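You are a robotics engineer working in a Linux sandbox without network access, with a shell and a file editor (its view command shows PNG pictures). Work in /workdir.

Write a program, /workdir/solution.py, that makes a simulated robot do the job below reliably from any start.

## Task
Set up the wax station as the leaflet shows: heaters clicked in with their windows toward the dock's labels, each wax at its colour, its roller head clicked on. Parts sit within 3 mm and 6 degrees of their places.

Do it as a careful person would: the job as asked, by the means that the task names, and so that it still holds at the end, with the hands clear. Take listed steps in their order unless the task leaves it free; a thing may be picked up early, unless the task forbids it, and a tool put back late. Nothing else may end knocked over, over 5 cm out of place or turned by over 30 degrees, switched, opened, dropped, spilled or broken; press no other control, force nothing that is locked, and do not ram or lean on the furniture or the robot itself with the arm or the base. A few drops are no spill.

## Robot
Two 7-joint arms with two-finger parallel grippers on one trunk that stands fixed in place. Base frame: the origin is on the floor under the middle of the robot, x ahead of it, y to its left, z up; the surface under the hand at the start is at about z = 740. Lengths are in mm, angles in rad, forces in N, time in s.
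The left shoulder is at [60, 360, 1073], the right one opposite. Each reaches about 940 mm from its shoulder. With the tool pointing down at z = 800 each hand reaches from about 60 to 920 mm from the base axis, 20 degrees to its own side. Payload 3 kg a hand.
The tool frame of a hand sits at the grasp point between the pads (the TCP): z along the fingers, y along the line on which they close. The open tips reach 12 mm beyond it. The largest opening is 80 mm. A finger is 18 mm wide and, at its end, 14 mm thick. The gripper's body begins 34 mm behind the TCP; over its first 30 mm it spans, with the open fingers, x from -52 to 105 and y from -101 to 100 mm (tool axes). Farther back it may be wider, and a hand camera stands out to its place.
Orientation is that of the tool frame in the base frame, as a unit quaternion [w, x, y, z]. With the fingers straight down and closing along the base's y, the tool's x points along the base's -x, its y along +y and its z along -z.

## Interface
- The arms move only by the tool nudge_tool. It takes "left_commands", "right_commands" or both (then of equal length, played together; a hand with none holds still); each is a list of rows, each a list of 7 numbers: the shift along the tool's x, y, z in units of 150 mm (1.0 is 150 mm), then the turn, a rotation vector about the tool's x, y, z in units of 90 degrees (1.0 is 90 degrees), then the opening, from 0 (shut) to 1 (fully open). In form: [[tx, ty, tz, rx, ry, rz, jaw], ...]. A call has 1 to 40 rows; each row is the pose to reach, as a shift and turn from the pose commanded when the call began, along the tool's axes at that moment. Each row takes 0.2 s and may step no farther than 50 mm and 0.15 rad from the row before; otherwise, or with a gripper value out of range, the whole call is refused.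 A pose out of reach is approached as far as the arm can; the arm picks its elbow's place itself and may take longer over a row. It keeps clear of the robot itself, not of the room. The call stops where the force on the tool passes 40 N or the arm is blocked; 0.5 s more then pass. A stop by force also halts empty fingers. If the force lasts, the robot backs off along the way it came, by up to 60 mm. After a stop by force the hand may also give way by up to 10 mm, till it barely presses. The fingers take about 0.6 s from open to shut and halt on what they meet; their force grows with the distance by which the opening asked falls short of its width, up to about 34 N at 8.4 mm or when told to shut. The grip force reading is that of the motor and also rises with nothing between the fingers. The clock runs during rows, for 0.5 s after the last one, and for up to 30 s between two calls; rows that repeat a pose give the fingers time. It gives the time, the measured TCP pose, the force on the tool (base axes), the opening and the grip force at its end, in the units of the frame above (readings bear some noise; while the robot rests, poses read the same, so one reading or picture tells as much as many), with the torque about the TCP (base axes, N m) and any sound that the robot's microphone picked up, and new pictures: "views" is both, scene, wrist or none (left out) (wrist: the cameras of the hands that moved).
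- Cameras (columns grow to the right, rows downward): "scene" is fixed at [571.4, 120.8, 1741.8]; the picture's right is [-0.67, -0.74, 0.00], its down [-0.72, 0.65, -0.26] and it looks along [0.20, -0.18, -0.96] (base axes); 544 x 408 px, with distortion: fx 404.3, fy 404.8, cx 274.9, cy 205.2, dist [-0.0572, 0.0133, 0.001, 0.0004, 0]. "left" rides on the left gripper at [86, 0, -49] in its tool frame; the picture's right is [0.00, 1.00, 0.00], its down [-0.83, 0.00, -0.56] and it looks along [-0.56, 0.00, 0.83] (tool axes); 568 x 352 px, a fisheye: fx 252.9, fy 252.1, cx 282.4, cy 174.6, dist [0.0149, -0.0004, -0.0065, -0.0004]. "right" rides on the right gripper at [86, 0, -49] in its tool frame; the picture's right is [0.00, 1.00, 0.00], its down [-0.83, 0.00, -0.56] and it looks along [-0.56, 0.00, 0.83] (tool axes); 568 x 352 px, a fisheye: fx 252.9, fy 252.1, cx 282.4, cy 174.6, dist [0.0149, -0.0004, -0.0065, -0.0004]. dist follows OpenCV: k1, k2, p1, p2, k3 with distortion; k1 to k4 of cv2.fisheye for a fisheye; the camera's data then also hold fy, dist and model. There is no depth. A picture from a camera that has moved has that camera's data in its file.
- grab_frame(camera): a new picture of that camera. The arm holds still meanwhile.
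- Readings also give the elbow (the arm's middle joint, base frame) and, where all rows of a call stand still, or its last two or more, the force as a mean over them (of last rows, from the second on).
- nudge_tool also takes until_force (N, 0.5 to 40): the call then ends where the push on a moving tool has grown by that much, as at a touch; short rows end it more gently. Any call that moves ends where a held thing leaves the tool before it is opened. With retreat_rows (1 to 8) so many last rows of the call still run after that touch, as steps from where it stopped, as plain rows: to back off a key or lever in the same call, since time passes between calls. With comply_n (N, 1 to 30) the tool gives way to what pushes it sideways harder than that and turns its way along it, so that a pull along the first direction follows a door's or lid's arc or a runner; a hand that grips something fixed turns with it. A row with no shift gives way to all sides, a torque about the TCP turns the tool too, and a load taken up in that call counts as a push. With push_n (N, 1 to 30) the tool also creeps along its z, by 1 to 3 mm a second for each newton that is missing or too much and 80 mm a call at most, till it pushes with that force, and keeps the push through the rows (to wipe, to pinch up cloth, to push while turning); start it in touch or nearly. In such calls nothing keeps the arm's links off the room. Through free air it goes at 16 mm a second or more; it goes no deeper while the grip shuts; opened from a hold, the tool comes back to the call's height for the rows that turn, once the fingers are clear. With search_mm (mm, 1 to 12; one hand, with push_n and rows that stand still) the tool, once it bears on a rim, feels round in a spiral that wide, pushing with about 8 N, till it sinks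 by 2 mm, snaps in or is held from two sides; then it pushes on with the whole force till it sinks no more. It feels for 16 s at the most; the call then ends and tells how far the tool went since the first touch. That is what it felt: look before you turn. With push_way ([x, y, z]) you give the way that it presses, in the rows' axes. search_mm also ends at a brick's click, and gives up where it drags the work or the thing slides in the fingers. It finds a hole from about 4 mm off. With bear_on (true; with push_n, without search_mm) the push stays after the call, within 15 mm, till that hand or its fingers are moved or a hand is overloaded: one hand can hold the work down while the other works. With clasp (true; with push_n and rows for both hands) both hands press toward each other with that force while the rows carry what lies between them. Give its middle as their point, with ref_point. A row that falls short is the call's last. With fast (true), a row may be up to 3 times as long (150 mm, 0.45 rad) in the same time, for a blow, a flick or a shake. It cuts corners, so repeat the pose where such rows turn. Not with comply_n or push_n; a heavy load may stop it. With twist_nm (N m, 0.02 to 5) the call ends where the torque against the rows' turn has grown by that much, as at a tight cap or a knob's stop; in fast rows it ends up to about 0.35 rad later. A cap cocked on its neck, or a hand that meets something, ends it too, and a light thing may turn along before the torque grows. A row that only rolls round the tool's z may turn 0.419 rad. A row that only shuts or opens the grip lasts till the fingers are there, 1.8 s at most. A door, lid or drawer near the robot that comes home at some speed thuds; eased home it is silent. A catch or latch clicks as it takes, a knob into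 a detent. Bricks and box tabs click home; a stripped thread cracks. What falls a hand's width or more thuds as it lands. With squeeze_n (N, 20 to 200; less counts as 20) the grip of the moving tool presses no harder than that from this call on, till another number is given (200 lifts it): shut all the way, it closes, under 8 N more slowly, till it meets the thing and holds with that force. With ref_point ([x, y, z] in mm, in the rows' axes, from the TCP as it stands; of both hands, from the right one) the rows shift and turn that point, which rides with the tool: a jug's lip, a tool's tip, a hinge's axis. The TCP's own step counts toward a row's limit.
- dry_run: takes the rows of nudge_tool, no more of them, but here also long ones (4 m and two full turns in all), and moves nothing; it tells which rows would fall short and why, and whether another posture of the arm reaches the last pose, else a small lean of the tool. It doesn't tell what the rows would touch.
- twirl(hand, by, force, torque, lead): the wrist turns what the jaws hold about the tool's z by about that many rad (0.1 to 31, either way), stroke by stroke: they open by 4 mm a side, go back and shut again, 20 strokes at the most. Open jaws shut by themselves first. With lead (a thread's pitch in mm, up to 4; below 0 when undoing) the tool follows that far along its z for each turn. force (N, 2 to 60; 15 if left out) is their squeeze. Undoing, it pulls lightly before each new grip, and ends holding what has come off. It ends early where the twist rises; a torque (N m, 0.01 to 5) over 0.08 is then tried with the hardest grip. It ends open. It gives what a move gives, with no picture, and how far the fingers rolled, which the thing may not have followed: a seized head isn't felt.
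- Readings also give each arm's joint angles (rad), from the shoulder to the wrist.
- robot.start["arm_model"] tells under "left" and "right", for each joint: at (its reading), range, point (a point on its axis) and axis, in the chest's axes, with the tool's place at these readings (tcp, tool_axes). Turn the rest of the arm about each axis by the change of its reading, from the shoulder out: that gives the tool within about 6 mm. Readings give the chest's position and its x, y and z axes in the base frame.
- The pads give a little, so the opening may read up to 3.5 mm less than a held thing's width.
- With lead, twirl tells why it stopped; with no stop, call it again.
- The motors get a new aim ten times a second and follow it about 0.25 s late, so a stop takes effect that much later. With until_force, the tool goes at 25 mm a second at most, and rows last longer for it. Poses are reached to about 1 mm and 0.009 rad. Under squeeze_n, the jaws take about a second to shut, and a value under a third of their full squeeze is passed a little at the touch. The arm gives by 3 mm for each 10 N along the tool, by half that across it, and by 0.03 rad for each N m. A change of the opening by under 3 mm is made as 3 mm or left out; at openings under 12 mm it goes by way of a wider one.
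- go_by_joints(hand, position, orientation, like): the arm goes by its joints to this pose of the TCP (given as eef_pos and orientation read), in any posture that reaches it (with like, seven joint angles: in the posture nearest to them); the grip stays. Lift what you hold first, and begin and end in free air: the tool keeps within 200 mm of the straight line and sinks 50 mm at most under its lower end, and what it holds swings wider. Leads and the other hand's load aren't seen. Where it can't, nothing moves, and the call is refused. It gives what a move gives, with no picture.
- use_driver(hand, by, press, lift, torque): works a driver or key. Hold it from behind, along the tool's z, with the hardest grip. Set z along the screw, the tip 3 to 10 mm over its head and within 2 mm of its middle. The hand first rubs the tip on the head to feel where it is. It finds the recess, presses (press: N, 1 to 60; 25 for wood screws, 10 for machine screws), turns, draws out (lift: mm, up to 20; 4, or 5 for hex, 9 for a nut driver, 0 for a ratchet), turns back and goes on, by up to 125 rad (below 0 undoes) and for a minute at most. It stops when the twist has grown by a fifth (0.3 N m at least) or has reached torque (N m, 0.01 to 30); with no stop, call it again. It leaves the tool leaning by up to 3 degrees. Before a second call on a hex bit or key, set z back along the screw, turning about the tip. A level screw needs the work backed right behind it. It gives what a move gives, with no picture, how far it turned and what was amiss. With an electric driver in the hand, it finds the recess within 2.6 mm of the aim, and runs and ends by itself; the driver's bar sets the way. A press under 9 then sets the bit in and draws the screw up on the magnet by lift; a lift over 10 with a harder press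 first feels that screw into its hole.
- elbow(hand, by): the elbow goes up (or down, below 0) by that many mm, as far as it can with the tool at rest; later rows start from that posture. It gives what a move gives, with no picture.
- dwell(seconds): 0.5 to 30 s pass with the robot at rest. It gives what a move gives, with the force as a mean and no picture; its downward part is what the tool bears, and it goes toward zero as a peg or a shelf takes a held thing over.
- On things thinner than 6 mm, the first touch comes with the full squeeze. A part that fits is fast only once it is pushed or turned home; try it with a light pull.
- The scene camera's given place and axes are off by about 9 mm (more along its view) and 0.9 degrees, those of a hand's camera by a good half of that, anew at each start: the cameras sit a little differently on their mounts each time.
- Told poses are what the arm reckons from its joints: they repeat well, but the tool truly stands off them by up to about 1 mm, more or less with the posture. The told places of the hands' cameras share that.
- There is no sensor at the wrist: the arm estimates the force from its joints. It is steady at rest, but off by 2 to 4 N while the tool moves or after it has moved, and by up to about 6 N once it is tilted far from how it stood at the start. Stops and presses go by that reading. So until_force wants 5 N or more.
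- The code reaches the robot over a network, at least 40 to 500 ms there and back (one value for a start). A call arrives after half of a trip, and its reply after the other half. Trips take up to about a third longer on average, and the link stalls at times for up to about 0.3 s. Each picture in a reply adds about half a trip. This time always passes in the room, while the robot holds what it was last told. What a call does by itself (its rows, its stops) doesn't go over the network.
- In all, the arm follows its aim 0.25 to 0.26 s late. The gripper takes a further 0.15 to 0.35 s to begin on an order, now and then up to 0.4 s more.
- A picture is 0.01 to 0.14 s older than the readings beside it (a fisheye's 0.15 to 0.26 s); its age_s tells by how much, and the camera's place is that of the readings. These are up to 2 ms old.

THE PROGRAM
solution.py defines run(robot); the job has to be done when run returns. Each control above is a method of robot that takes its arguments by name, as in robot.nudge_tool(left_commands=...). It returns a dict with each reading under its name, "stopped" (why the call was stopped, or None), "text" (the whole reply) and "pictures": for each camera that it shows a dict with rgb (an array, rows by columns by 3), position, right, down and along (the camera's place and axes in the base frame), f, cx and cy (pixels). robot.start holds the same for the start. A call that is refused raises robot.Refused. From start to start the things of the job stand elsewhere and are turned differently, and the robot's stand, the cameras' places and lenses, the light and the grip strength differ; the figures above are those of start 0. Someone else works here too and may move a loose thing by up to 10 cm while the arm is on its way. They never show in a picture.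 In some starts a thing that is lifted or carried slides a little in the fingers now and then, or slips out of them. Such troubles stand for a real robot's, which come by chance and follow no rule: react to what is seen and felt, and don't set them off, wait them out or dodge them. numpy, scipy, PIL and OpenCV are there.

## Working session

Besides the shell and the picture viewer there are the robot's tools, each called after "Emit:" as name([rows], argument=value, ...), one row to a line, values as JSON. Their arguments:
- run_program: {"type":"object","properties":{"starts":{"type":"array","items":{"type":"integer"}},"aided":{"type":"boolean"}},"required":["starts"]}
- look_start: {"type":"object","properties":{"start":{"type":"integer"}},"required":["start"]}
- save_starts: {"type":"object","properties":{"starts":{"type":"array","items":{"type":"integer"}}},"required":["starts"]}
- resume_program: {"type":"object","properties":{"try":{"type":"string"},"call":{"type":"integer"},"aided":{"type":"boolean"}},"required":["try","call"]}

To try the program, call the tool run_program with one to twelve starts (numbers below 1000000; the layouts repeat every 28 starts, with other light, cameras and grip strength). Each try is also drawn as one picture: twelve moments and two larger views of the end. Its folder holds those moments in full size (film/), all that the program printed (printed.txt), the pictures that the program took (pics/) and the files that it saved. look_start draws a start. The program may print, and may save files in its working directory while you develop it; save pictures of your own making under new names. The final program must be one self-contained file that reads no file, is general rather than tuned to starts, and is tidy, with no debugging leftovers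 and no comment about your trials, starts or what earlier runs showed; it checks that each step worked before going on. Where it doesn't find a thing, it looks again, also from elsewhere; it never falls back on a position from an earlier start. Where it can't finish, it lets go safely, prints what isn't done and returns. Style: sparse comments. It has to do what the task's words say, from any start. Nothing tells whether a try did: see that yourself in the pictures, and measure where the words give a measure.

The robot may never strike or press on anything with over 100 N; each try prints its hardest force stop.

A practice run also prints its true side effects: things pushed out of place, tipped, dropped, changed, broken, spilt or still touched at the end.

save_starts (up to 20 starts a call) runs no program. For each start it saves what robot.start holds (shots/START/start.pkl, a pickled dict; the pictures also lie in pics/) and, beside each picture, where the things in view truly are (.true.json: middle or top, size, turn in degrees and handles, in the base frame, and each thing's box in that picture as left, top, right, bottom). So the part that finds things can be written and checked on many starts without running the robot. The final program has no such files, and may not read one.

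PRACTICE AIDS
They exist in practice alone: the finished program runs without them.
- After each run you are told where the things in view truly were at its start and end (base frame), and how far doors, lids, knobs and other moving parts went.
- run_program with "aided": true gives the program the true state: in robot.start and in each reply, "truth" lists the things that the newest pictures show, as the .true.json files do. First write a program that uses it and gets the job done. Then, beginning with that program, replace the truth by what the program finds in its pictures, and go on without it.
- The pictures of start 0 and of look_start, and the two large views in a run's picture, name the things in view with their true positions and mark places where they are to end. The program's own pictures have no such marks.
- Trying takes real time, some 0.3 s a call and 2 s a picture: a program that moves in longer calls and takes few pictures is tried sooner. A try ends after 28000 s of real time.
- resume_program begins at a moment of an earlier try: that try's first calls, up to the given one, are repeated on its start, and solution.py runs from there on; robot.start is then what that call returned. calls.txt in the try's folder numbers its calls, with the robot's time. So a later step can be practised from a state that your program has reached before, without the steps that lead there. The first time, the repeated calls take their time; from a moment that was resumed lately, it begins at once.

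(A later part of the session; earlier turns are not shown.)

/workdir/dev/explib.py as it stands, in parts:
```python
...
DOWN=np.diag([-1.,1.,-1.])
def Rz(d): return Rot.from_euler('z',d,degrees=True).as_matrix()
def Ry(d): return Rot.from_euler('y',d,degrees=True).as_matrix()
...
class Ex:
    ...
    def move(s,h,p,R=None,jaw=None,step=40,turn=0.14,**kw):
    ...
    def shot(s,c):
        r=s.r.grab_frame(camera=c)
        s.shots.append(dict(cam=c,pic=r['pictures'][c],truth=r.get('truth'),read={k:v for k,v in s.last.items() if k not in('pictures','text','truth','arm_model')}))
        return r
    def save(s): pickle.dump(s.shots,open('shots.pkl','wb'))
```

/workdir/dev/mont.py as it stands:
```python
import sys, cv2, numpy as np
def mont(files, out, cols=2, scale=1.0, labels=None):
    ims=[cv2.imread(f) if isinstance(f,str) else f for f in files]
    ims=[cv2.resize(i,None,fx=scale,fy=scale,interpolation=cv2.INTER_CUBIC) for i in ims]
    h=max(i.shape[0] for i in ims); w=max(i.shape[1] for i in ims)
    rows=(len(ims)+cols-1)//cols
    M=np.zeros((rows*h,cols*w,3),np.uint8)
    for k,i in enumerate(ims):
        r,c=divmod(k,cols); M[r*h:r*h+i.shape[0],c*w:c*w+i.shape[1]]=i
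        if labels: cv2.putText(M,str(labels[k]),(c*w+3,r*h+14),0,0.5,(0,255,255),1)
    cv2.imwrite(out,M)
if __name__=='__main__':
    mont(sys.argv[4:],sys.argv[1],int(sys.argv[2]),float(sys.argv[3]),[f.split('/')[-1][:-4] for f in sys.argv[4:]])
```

View /workdir/view/a.png

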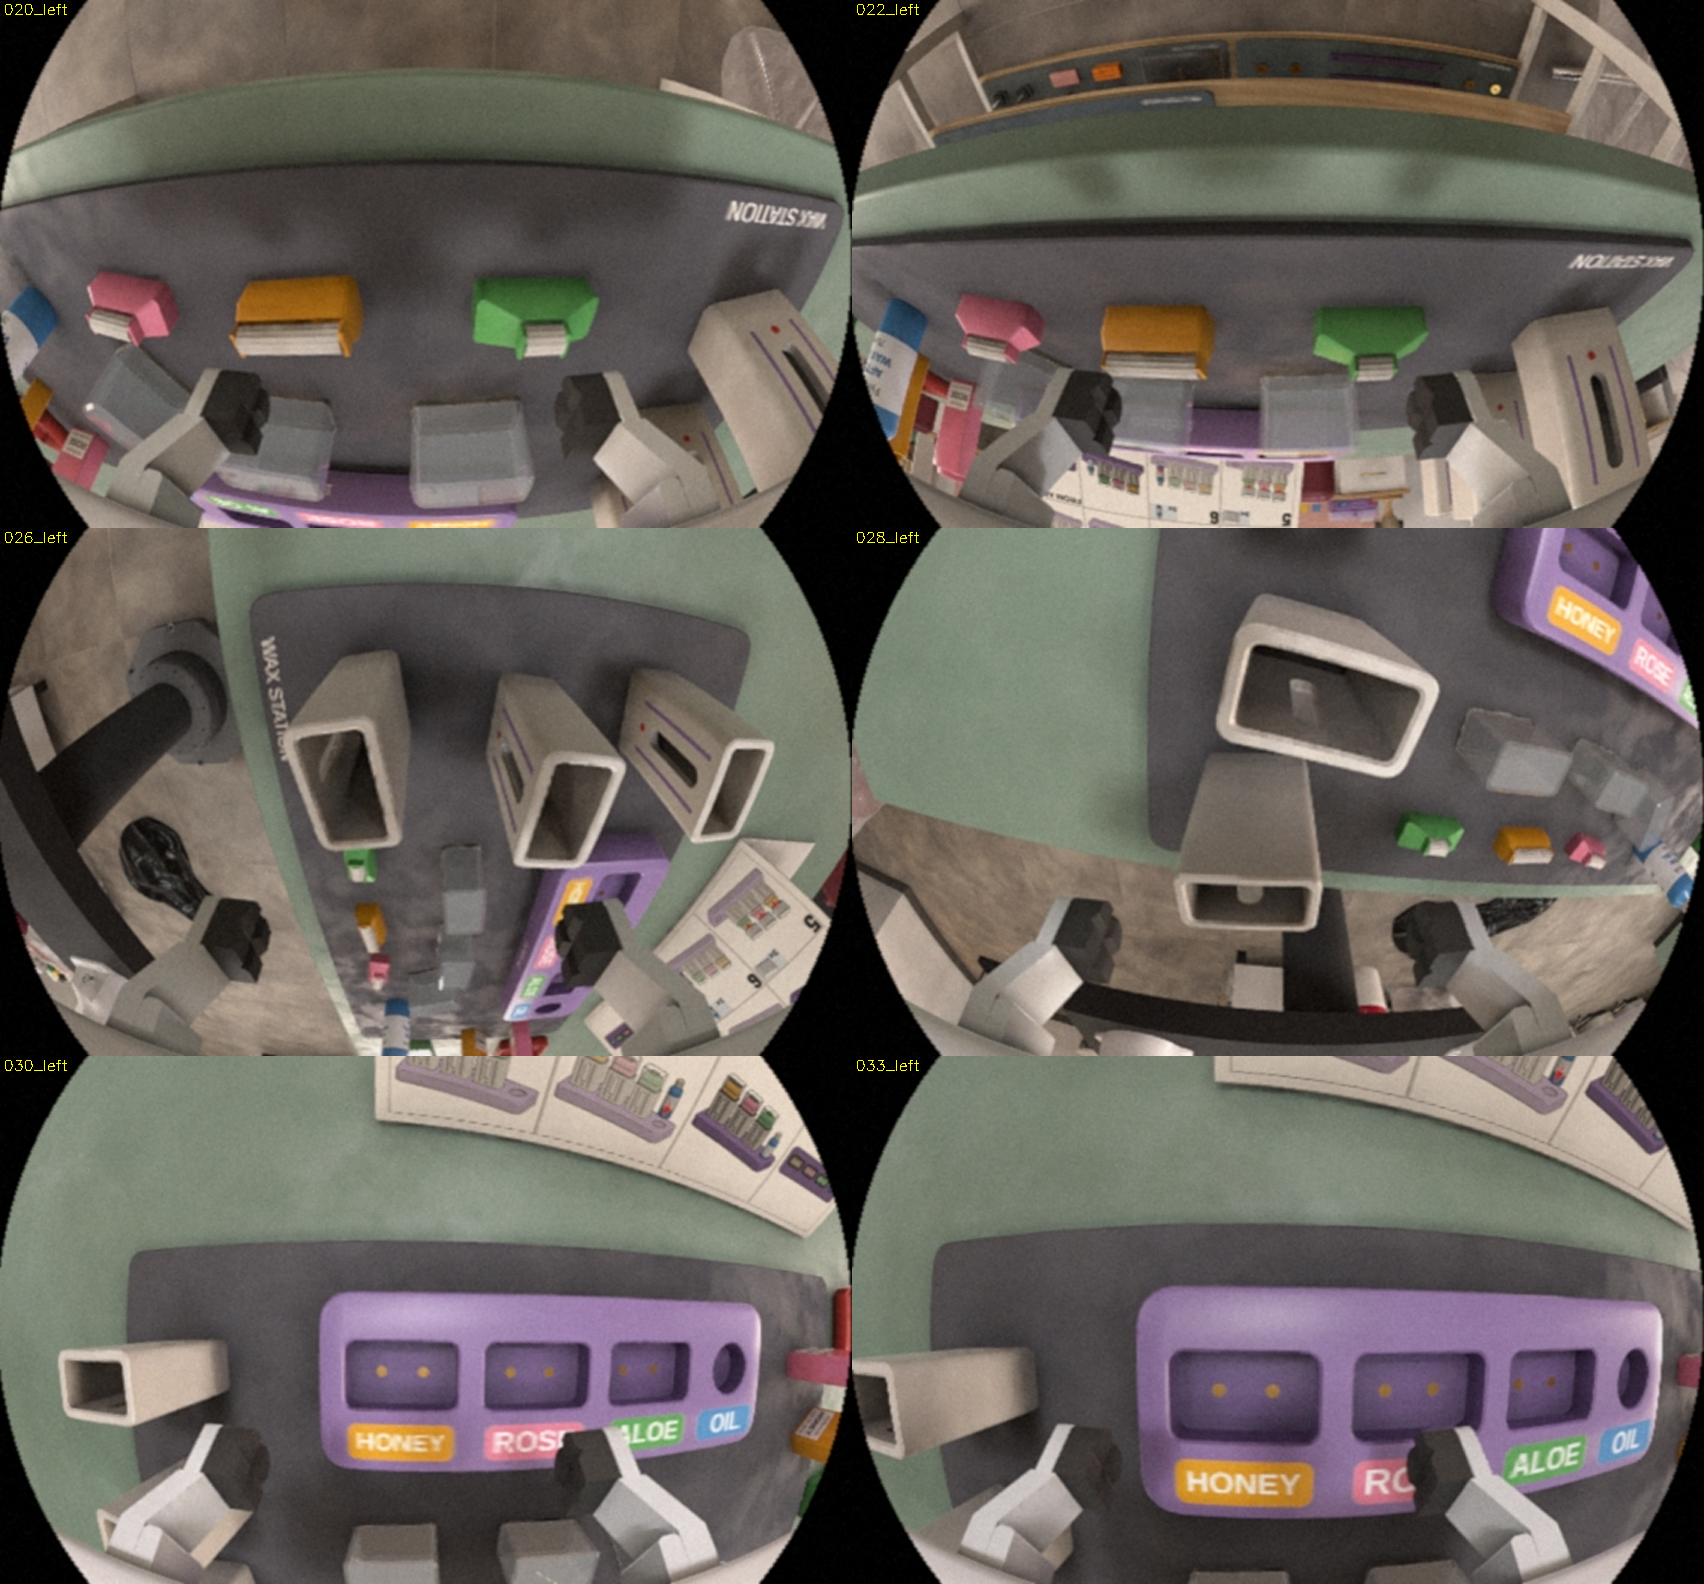

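View /workdir/view/b.png

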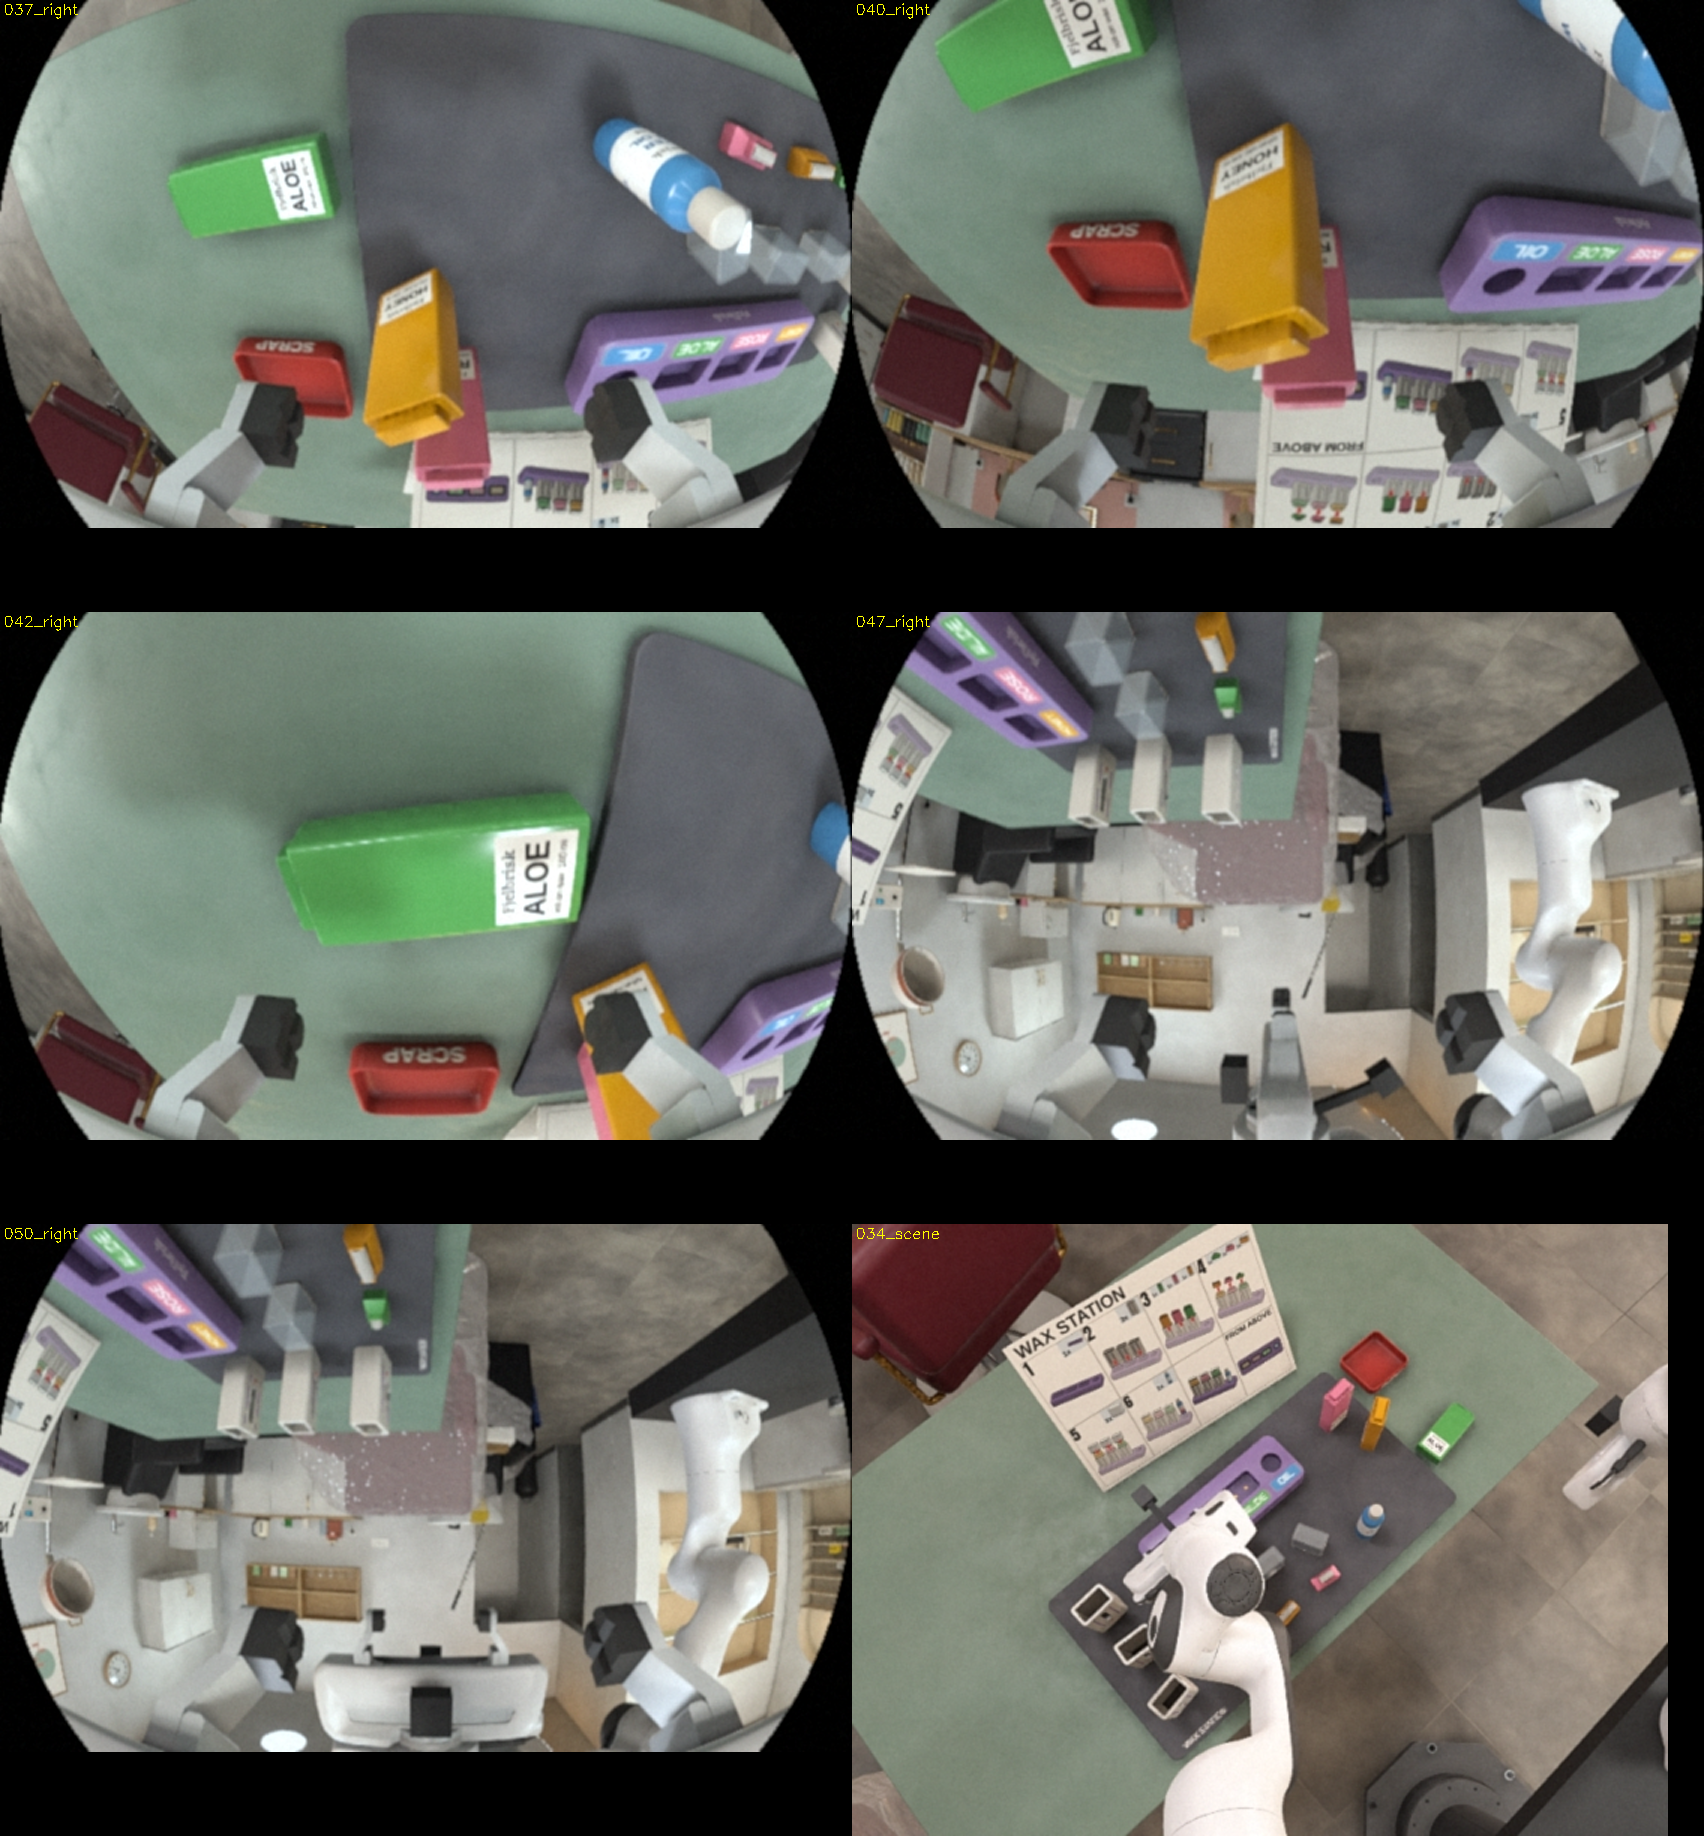

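View /workdir/view/c.png

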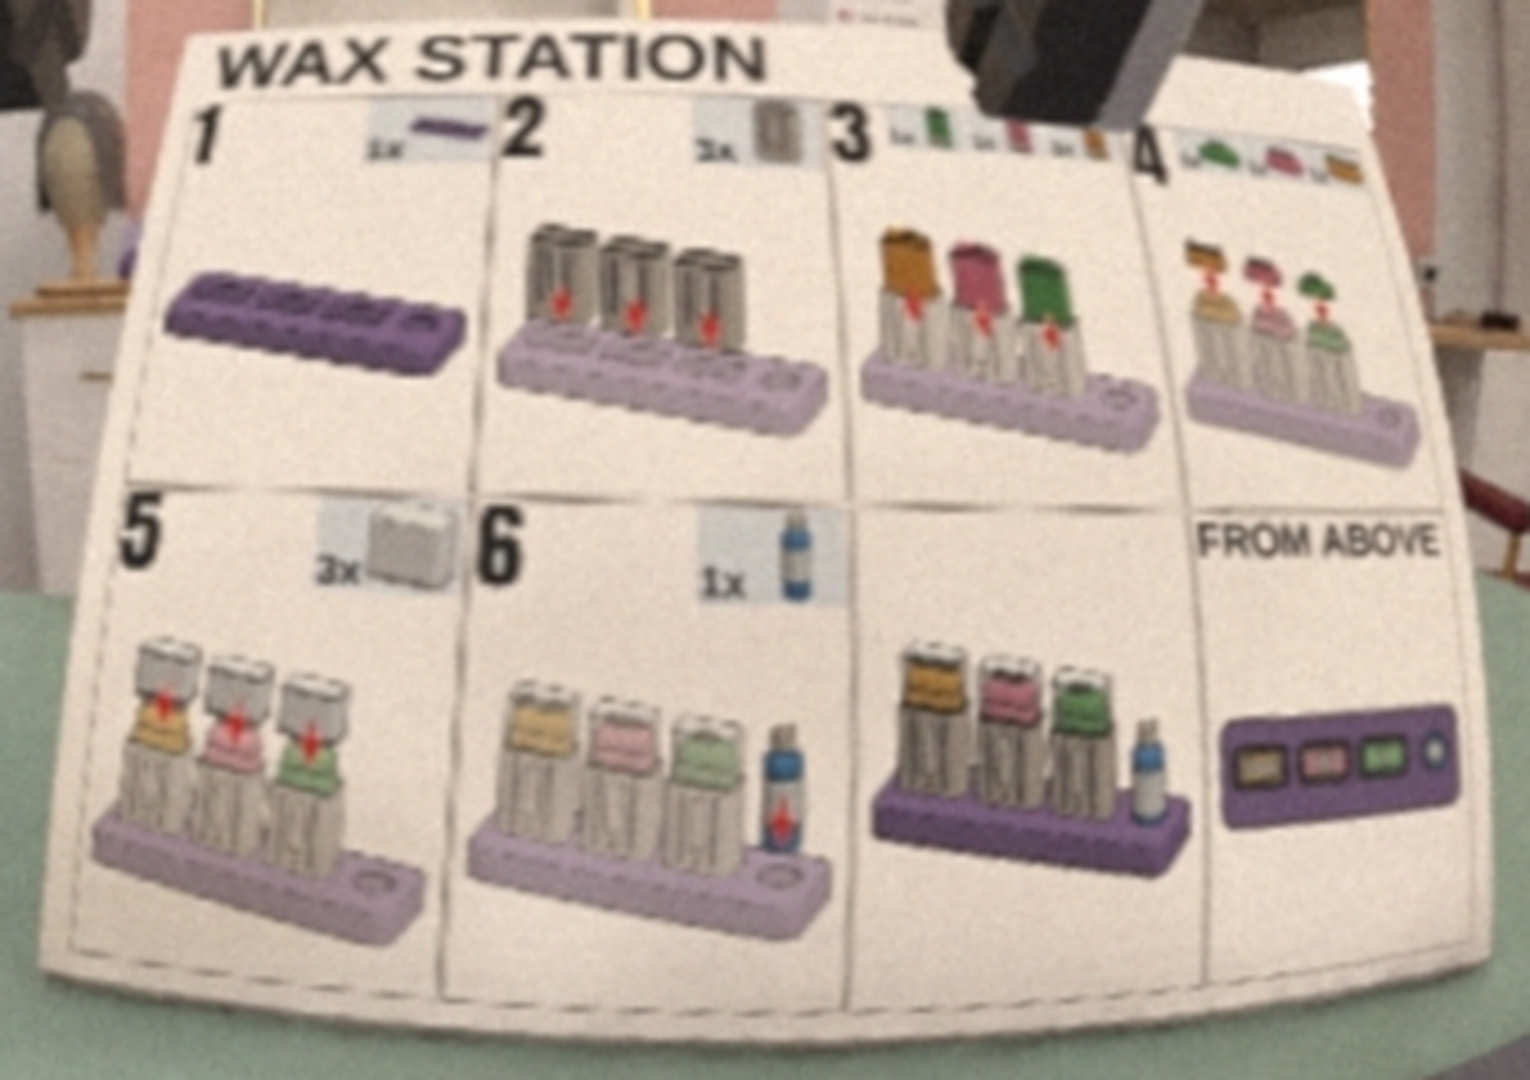

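```bash
cd /workdir
python3 - <<'E'
import pickle, numpy as np
from scipy.spatial.transform import Rotation as Rot
np.set_printoptions(precision=3,suppress=True,linewidth=200)
for i in range(0,28,2):
    s=pickle.load(open(f'/workdir/shots/{i}/start.pkl','rb'))
    for h in ['left','right'][:1]:
        q=s[h+'_orientation']; R=Rot.from_quat([*q[1:],q[0]]).as_matrix(); p=s['pictures'][h]
        print(i,h,R.T@(p['position']-s[h+'_eef_pos']),R.T@p['along'],p['f'],p['fy'],p['cx'],p['cy'],p['dist'],p['rgb'].shape,s['chest position'],s['pictures']['right']['f'])
E
python3 -c "
import sys; sys.path.insert(0,'dev')
from mont import *
L=[2,6,8,11,15,21,22,24,27]
mont([f'shots/{i}/pics/000_right.png' for i in L],'view/a.png',3,1.0,L)"
```

```text
0 left [ 86.3   0.1 -49. ] [-0.562 -0.     0.827] 252.9 252.1 282.4 174.6 [ 0.015 -0.    -0.006 -0.   ] (352, 568, 3) [-0.0, -0.1, 1073.0] 252.9
2 left [ 86.2  -0.1 -48.8] [-0.562 -0.001  0.827] 252.9 252.1 282.4 174.6 [ 0.015 -0.    -0.006 -0.   ] (352, 568, 3) [0.1, 0.0, 1073.0] 252.9
4 left [ 85.702   0.102 -49.072] [-0.562  0.     0.827] 252.9 252.1 282.4 174.6 [ 0.015 -0.    -0.006 -0.   ] (352, 568, 3) [-0.2, 0.2, 1073.1] 252.9
6 left [ 85.5  -0.3 -49.1] [-0.563 -0.001  0.826] 252.9 252.1 282.4 174.6 [ 0.015 -0.    -0.006 -0.   ] (352, 568, 3) [0.0, -0.0, 1072.9] 252.9
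8 left [ 86.201  -0.228 -48.9  ] [-0.561 -0.002  0.827] 252.9 252.1 282.4 174.6 [ 0.015 -0.    -0.006 -0.   ] (352, 568, 3) [0.2, -0.1, 1073.2] 252.9
10 left [ 86.   -0.1 -49.2] [-0.561 -0.001  0.828] 252.9 252.1 282.4 174.6 [ 0.015 -0.    -0.006 -0.   ] (352, 568, 3) [-0.0, 0.0, 1073.0] 252.9
12 left [ 86.2  -0.1 -49. ] [-0.561 -0.001  0.828] 252.9 252.1 282.4 174.6 [ 0.015 -0.    -0.006 -0.   ] (352, 568, 3) [0.0, 0.0, 1073.1] 252.9
14 left [ 86.1  -0.4 -48.8] [-0.562 -0.001  0.827] 252.9 252.1 282.4 174.6 [ 0.015 -0.    -0.006 -0.   ] (352, 568, 3) [-0.1, 0.1, 1073.0] 252.9
16 left [ 86.    0.  -48.8] [-0.562  0.001  0.828] 252.9 252.1 282.4 174.6 [ 0.015 -0.    -0.006 -0.   ] (352, 568, 3) [-0.1, 0.1, 1072.9] 252.9
18 left [ 86.    0.1 -49. ] [-0.563 -0.001  0.826] 252.9 252.1 282.4 174.6 [ 0.015 -0.    -0.006 -0.   ] (352, 568, 3) [0.1, 0.1, 1072.9] 252.9
20 left [ 86.299  -0.543 -48.899] [-0.563  0.003  0.827] 252.9 252.1 282.4 174.6 [ 0.015 -0.    -0.006 -0.   ] (352, 568, 3) [0.2, 0.1, 1073.1] 252.9
22 left [ 86.2  -0.2 -48.8] [-0.562 -0.     0.828] 252.9 252.1 282.4 174.6 [ 0.015 -0.    -0.006 -0.   ] (352, 568, 3) [0.0, -0.2, 1073.0] 252.9
24 left [ 85.699  -0.2   -49.229] [-0.561  0.001  0.827] 252.9 252.1 282.4 174.6 [ 0.015 -0.    -0.006 -0.   ] (352, 568, 3) [0.1, -0.0, 1073.1] 252.9
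26 left [ 85.902   0.074 -49.172] [-0.56  -0.001  0.828] 252.9 252.1 282.4 174.6 [ 0.015 -0.    -0.006 -0.   ] (352, 568, 3) [-0.1, -0.1, 1073.0] 252.9
```

View /workdir/view/a.png

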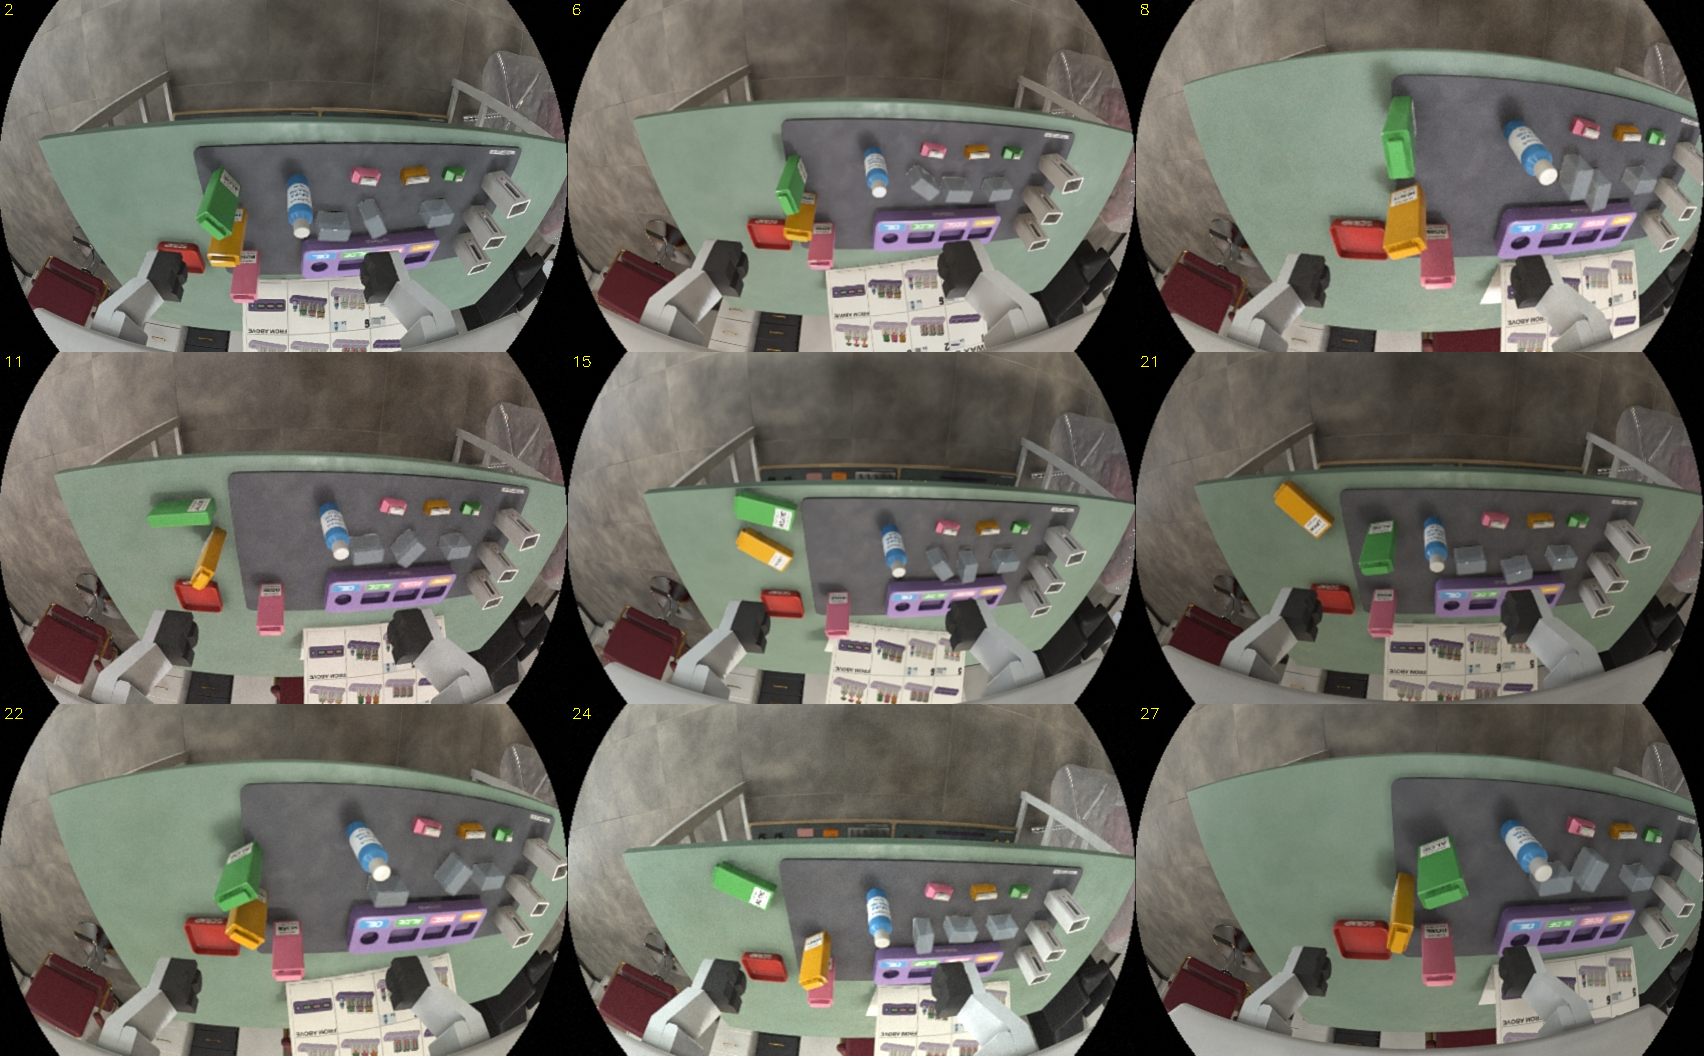

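```bash
cd /workdir; cat > dev/meas.py <<'E'
import pickle, numpy as np, cv2
from scipy.spatial.transform import Rotation as Rot
from scipy.optimize import least_squares
np.set_printoptions(precision=2,suppress=True,linewidth=200)
S=pickle.load(open('/workdir/runs/004_start0/shots.pkl','rb'))
def told(p):
    T=np.eye(4); T[:3,:3]=Rot.from_matrix(np.c_[p['right'],p['down'],p['along']]).as_matrix(); T[:3,3]=p['position']; return T
def tw(v):
    T=np.eye(4); T[:3,:3]=Rot.from_rotvec(v[3:]).as_matrix(); T[:3,3]=v[:3]; return T
def proj(p,T,X):
    c=(X-T[:3,3])@T[:3,:3]; r=np.hypot(c[...,0],c[...,1])+1e-9; th=np.arctan2(r,c[...,2]); k=p['dist']; t2=th*th
    s=th*(1+t2*(k[0]+t2*(k[1]+t2*(k[2]+t2*k[3]))))/r
    return np.stack([p['cx']+p['f']*s*c[...,0],p['cy']+p['fy']*s*c[...,1]],-1)
def rect(p,T,O,U,V,ur,vr,sc):
    u,v=np.meshgrid(np.arange(ur[0],ur[1],1/sc),np.arange(vr[1],vr[0],-1/sc))
    X=np.array(O)+u[...,None]*np.array(U)+v[...,None]*np.array(V)
    m=proj(p,T,X).astype(np.float32)
    im=cv2.remap(p['rgb'][...,::-1].copy(),m[...,0],m[...,1],cv2.INTER_CUBIC)
    for a in range(int(np.ceil(ur[0]/10))*10,int(ur[1]),10):
        x=int((a-ur[0])*sc); cv2.line(im,(x,0),(x,8),(0,255,255)); 
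        if a%20==0: cv2.putText(im,str(a),(x-8,20),0,0.35,(0,255,255))
    for a in range(int(np.ceil(vr[0]/10))*10,int(vr[1]),10):
        y=int((vr[1]-a)*sc); cv2.line(im,(0,y),(8,y),(0,255,255)); cv2.putText(im,str(a),(10,y+4),0,0.35,(0,255,255))
    return im
if __name__=='__main__':
    for i,s in enumerate(S): print(i,s['cam'],s['pic']['position'],s['pic']['along'])
    ims=[rect(S[i]['pic'],told(S[i]['pic']),[853,-26,784],[0,-1,0],[1,0,0],(-170,170),(-65,65),4) for i in (3,11,12)]
    cv2.imwrite('/workdir/view/a.png',np.vstack(ims))
E
python3 dev/meas.py
```

```text
0 left [704.1  79.5 974.8] [ 0.98  0.   -0.19]
1 left [781.7 131.  951.1] [ 0.94  0.   -0.35]
2 left [784.1 -21.4 934.4] [ 0.98  0.   -0.19]
3 left [706.7  61.1 931.7] [ 0.7  -0.   -0.71]
4 left [547.8 229.3 934. ] [ 0.69 -0.   -0.72]
5 left [471.4 229.2 868.1] [ 0.86  0.   -0.51]
6 left [553.8  61.2 918.5] [ 0.56  0.   -0.83]
7 left [553.   58.8 863.9] [ 0.56 -0.01 -0.83]
8 left [502.4  59.3 822. ] [ 0.81  0.   -0.59]
9 left [699.9 315.  967.8] [-0.   -0.56 -0.83]
10 left [804.2 243.2 949.6] [-0.55 -0.1  -0.83]
11 left [892.1  70.9 990.3] [ 0.01 -0.01 -1.  ]
12 left [891.9  70.8 939. ] [ 0.01 -0.01 -1.  ]
13 scene [ 571.4  120.8 1741.8] [ 0.2  -0.18 -0.96]
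14 right [ 614.1 -299.7  969.9] [ 0.56 -0.   -0.83]
15 right [ 653.8 -299.4  916.4] [ 0.81 -0.   -0.58]
16 right [ 614.  -419.4  878.9] [ 0.56  0.   -0.83]
17 right [ 599.7 -222.3  966. ] [ 0.    0.99 -0.1 ]
18 right [ 599.4 -222.2  966. ] [ 0.    0.99 -0.1 ]
```

View /workdir/view/a.png

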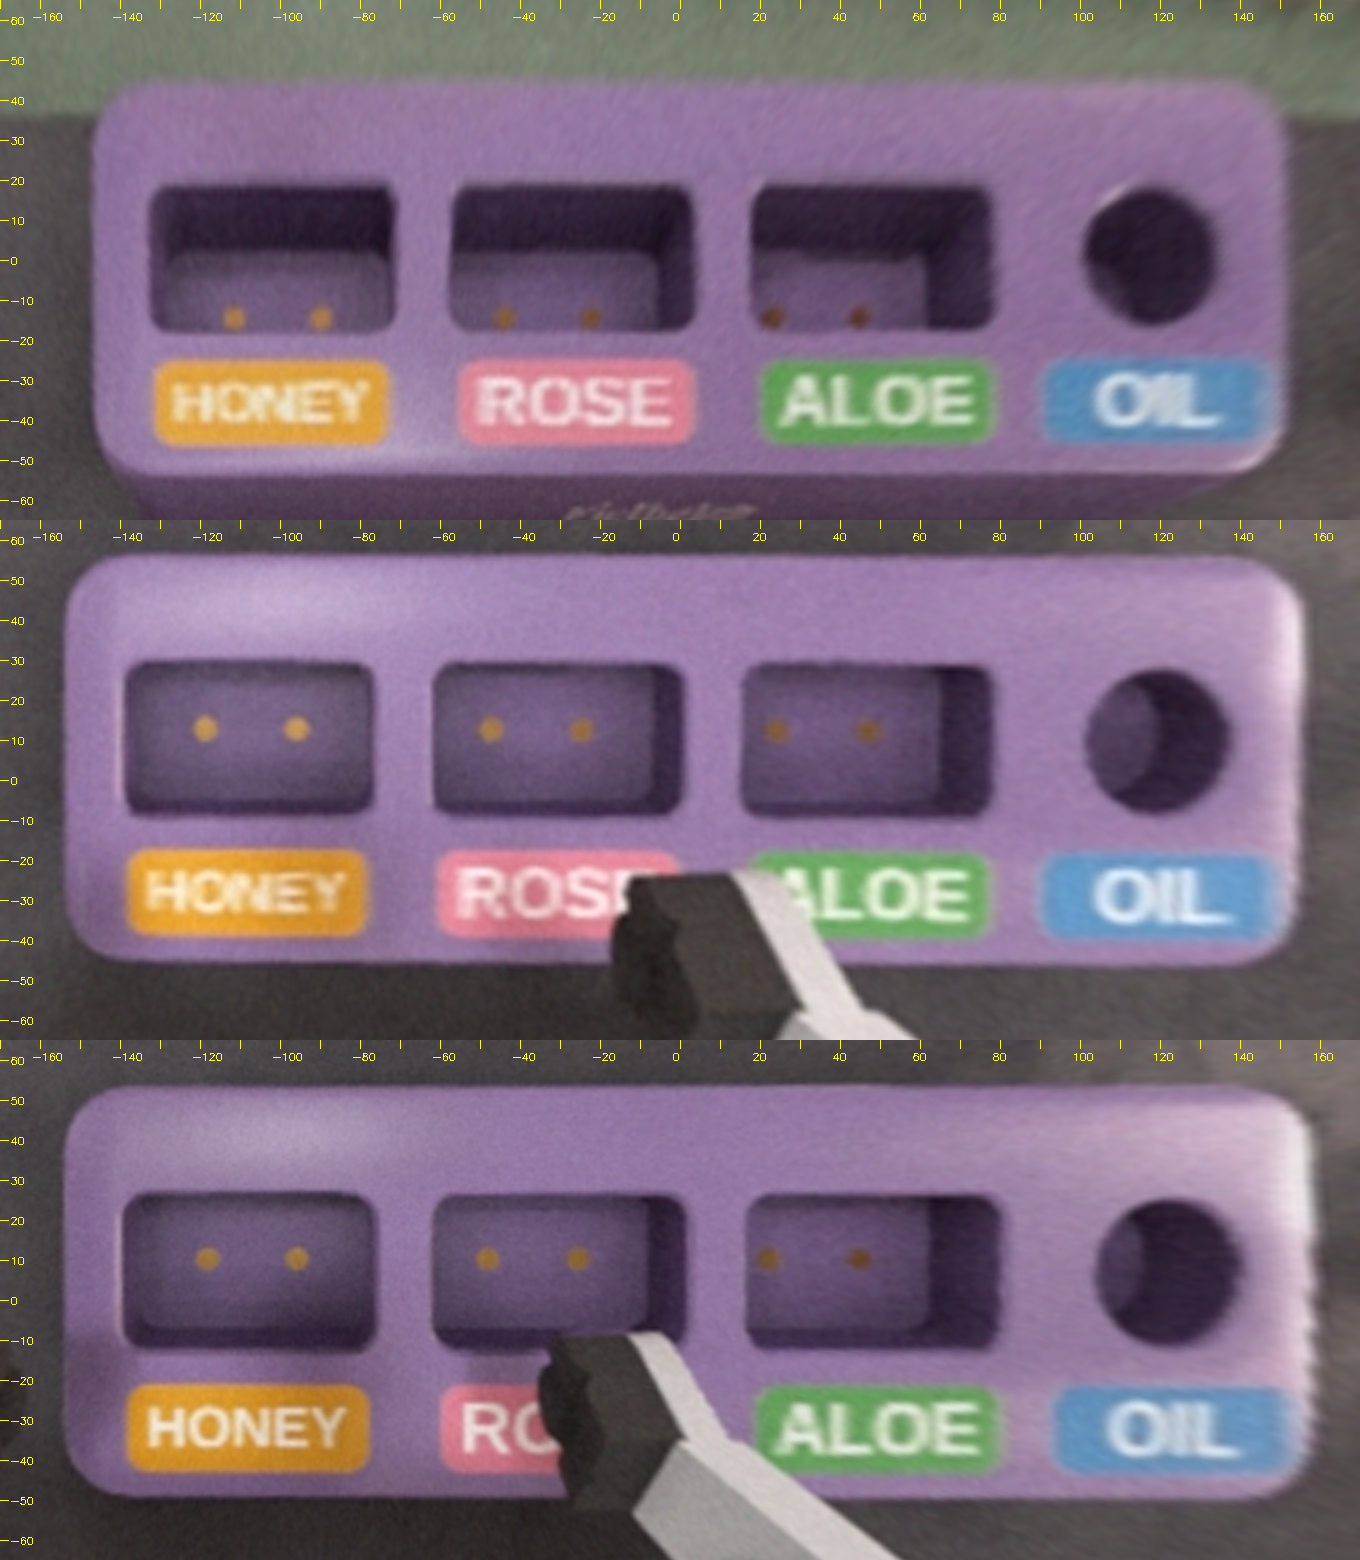

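```bash
cd /workdir; cat > dev/e2.py <<'E'
def run(robot):
    import io, contextlib
    e=Ex(robot)
    T=[t for t in robot.start['truth']] if isinstance(robot.start['truth'],list) else robot.start['truth']
    def find(n): return sorted([np.array(t['centre']) for t in T if n in t['name']],key=lambda c:c[0])
    D=find('dock')[0]
    def v(h,p,R):
        with contextlib.redirect_stdout(io.StringIO()): e.move(h,p,R,views='none')
        e.shot(h)
    def g(h,p,R):
        with contextlib.redirect_stdout(io.StringIO()): e.move(h,p,R,views='none')
    g('right',[450,-420,1080],DOWN); g('left',[450,420,1080],DOWN)
    e.shot('scene')
    for h,s in (('left',1),('right',-1)):
        O=lambda az,t,roll: Rz(az)@Ry(-t)@Rz(roll*s)@DOWN
        y=D[1]
        v(h,[640,y+s*200,1000],O(0,0,0))
        v(h,[720,y+s*40,950],O(0,0,0))
        v(h,[760,y+s*40,910],O(0,5,0))
        v(h,[790,y+s*120,940],O(0,10,-60))
        v(h,[800,y+s*100,940],O(0,15,-110))
        v(h,[800,y+s*60,980],O(0,30,-179))
        v(h,[830,y+s*50,900],O(0,40,-179))
        v(h,[700,y+s*60,1020],O(0,34,-179))
        v(h,[700,y+s*260,1020],O(0,34,-179))
        if s>0:
            v(h,[660,y+255,880],O(0,40,-179))
            v(h,[740,y+255,890],O(0,40,-179))
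            v(h,[650,y+130,900],O(0,40,-179))
            v(h,[650,y+130,800],O(0,40,-179))
            v(h,[650,y+40,800],O(0,40,-179))
            v(h,[730,y+110,830],O(0,40,-179))
            v(h,[730,y+10,830],O(0,40,-179))
            v(h,[700,y+80,850],O(0,0,-179))
            g(h,[700,y+80,950],O(0,0,-179))
            v(h,[650,y+100,950],O(0,0,-90))
            v(h,[650,y+60,830],O(0,0,-90))
            g(h,[600,y+60,950],O(0,0,-90))
            g(h,[560,y+40,950],O(0,0,0))
            v(h,[610,y+40,800],O(0,25,0))
            g(h,[560,y+40,950],O(0,0,0))
        else:
            v(h,[840,y-262,900],O(0,40,-179))
            v(h,[670,y-160,900],O(0,40,-179))
            v(h,[680,y-330,920],O(0,30,-179))
            v(h,[640,y-40,920],O(0,30,-179))
            v(h,[650,y-40,840],O(0,40,-179))
            g(h,[640,y-40,950],O(0,30,-179))
            g(h,[600,y-160,1000],O(0,0,-90))
            g(h,[560,y-160,950],O(0,0,0))
            v(h,[580,y-160,850],O(0,30,0))
            g(h,[560,y-160,950],O(0,0,0))
        g(h,[450,s*420,1080],DOWN)
    e.save()
E
cat dev/explib.py dev/e2.py > solution.py
```

```text
(no output)
```

Emit:
run_program(starts=[4,11], aided=true)

```text
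start 4: the program ran to its end; ended at 115 s after 83 calls; force stops 0; side effects: none; picture: runs/005_start4/film.png
truly, at the start (base frame, mm): wax heater dock middle [855.0, 20.0, 766.0], turned -90.0 degrees; honey wax cartridge middle [722.0, -375.0, 752.0], turned 143.0 degrees; clear roller cover middle [735.0, 130.0, 772.0], turned -86.0 degrees; rose wax cartridge middle [855.0, -242.0, 806.0], turned -86.0 degrees; clear roller cover middle [720.0, 44.0, 772.0], turned 131.0 degrees; aloe wax cartridge middle [697.0, -273.0, 806.0], turned -150.0 degrees; clear roller cover middle [751.0, -42.0, 772.0], turned 83.0 degrees; after wax oil bottle middle [670.0, -140.0, 804.0], turned -90.0 degrees; roll-on heater middle [675.0, 275.0, 798.0], turned -82.0 degrees; yellow roller head middle [655.0, 60.0, 762.0], turned -85.0 degrees; roll-on heater middle [765.0, 263.0, 798.0], turned -95.0 degrees; pink roller head middle [655.0, -30.0, 762.0], turned -98.0 degrees; roll-on heater middle [855.0, 275.0, 798.0], turned -87.0 degrees; green roller head middle [655.0, 150.0, 762.0], turned -90.0 degrees; wax station board middle [770.0, 20.0, 744.0], turned -90.0 degrees
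truly, at the end (base frame, mm): wax heater dock middle [855.0, 20.0, 766.0], turned -90.0 degrees; honey wax cartridge middle [722.0, -375.0, 752.0], turned 143.0 degrees; clear roller cover middle [735.0, 130.0, 772.0], turned -86.0 degrees; rose wax cartridge middle [855.0, -242.0, 806.0], turned -86.0 degrees; clear roller cover middle [720.0, 44.0, 772.0], turned 131.0 degrees; aloe wax cartridge middle [697.0, -273.0, 806.0], turned -150.0 degrees; clear roller cover middle [751.0, -42.0, 772.0], turned 83.0 degrees; after wax oil bottle middle [670.0, -140.0, 804.0], turned -90.0 degrees; roll-on heater middle [675.0, 275.0, 798.0], turned -82.0 degrees; yellow roller head middle [655.0, 60.0, 762.0], turned -85.0 degrees; roll-on heater middle [765.0, 263.0, 798.0], turned -95.0 degrees; pink roller head middle [655.0, -30.0, 762.0], turned -98.0 degrees; roll-on heater middle [855.0, 275.0, 798.0], turned -87.0 degrees; green roller head middle [655.0, 150.0, 762.0], turned -90.0 degrees

start 11: the program ran to its end; ended at 98 s after 83 calls; force stops 0; side effects: none; picture: runs/005_start11/film.png
truly, at the start (base frame, mm): wax heater dock middle [848.0, -45.0, 766.0], turned -89.0 degrees; honey wax cartridge middle [726.0, -410.0, 798.0], turned -36.0 degrees; clear roller cover middle [727.0, 63.0, 772.0], turned -85.0 degrees; rose wax cartridge middle [851.0, -307.0, 806.0], turned -85.0 degrees; clear roller cover middle [728.0, -52.0, 772.0], turned 148.0 degrees; aloe wax cartridge middle [657.0, -458.0, 765.0], turned 93.0 degrees; clear roller cover middle [729.0, -137.0, 772.0], turned -82.0 degrees; after wax oil bottle middle [665.0, -207.0, 804.0], turned -89.0 degrees; roll-on heater middle [665.0, 208.0, 798.0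], turned -81.0 degrees; yellow roller head middle [647.0, -7.0, 762.0], turned -84.0 degrees; roll-on heater middle [755.0, 197.0, 798.0], turned -94.0 degrees; pink roller head middle [648.0, -97.0, 762.0], turned -97.0 degrees; roll-on heater middle [845.0, 210.0, 798.0], turned -86.0 degrees; green roller head middle [646.0, 83.0, 762.0], turned -89.0 degrees
truly, at the end (base frame, mm): wax heater dock middle [848.0, -45.0, 766.0], turned -89.0 degrees; honey wax cartridge middle [726.0, -410.0, 798.0], turned -36.0 degrees; clear roller cover middle [727.0, 63.0, 772.0], turned -85.0 degrees; rose wax cartridge middle [851.0, -307.0, 806.0], turned -85.0 degrees; clear roller cover middle [728.0, -52.0, 772.0], turned 148.0 degrees; aloe wax cartridge middle [657.0, -458.0, 765.0], turned 93.0 degrees; clear roller cover middle [729.0, -137.0, 772.0], turned -82.0 degrees; after wax oil bottle middle [665.0, -207.0, 804.0], turned -89.0 degrees; roll-on heater middle [665.0, 208.0, 798.0], turned -81.0 degrees; yellow roller head middle [647.0, -7.0, 762.0], turned -84.0 degrees; roll-on heater middle [755.0, 197.0, 798.0], turned -94.0 degrees; pink roller head middle [648.0, -97.0, 762.0], turned -97.0 degrees; roll-on heater middle [845.0, 210.0, 798.0], turned -86.0 degrees; green roller head middle [646.0, 83.0, 762.0], turned -89.0 degrees
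```

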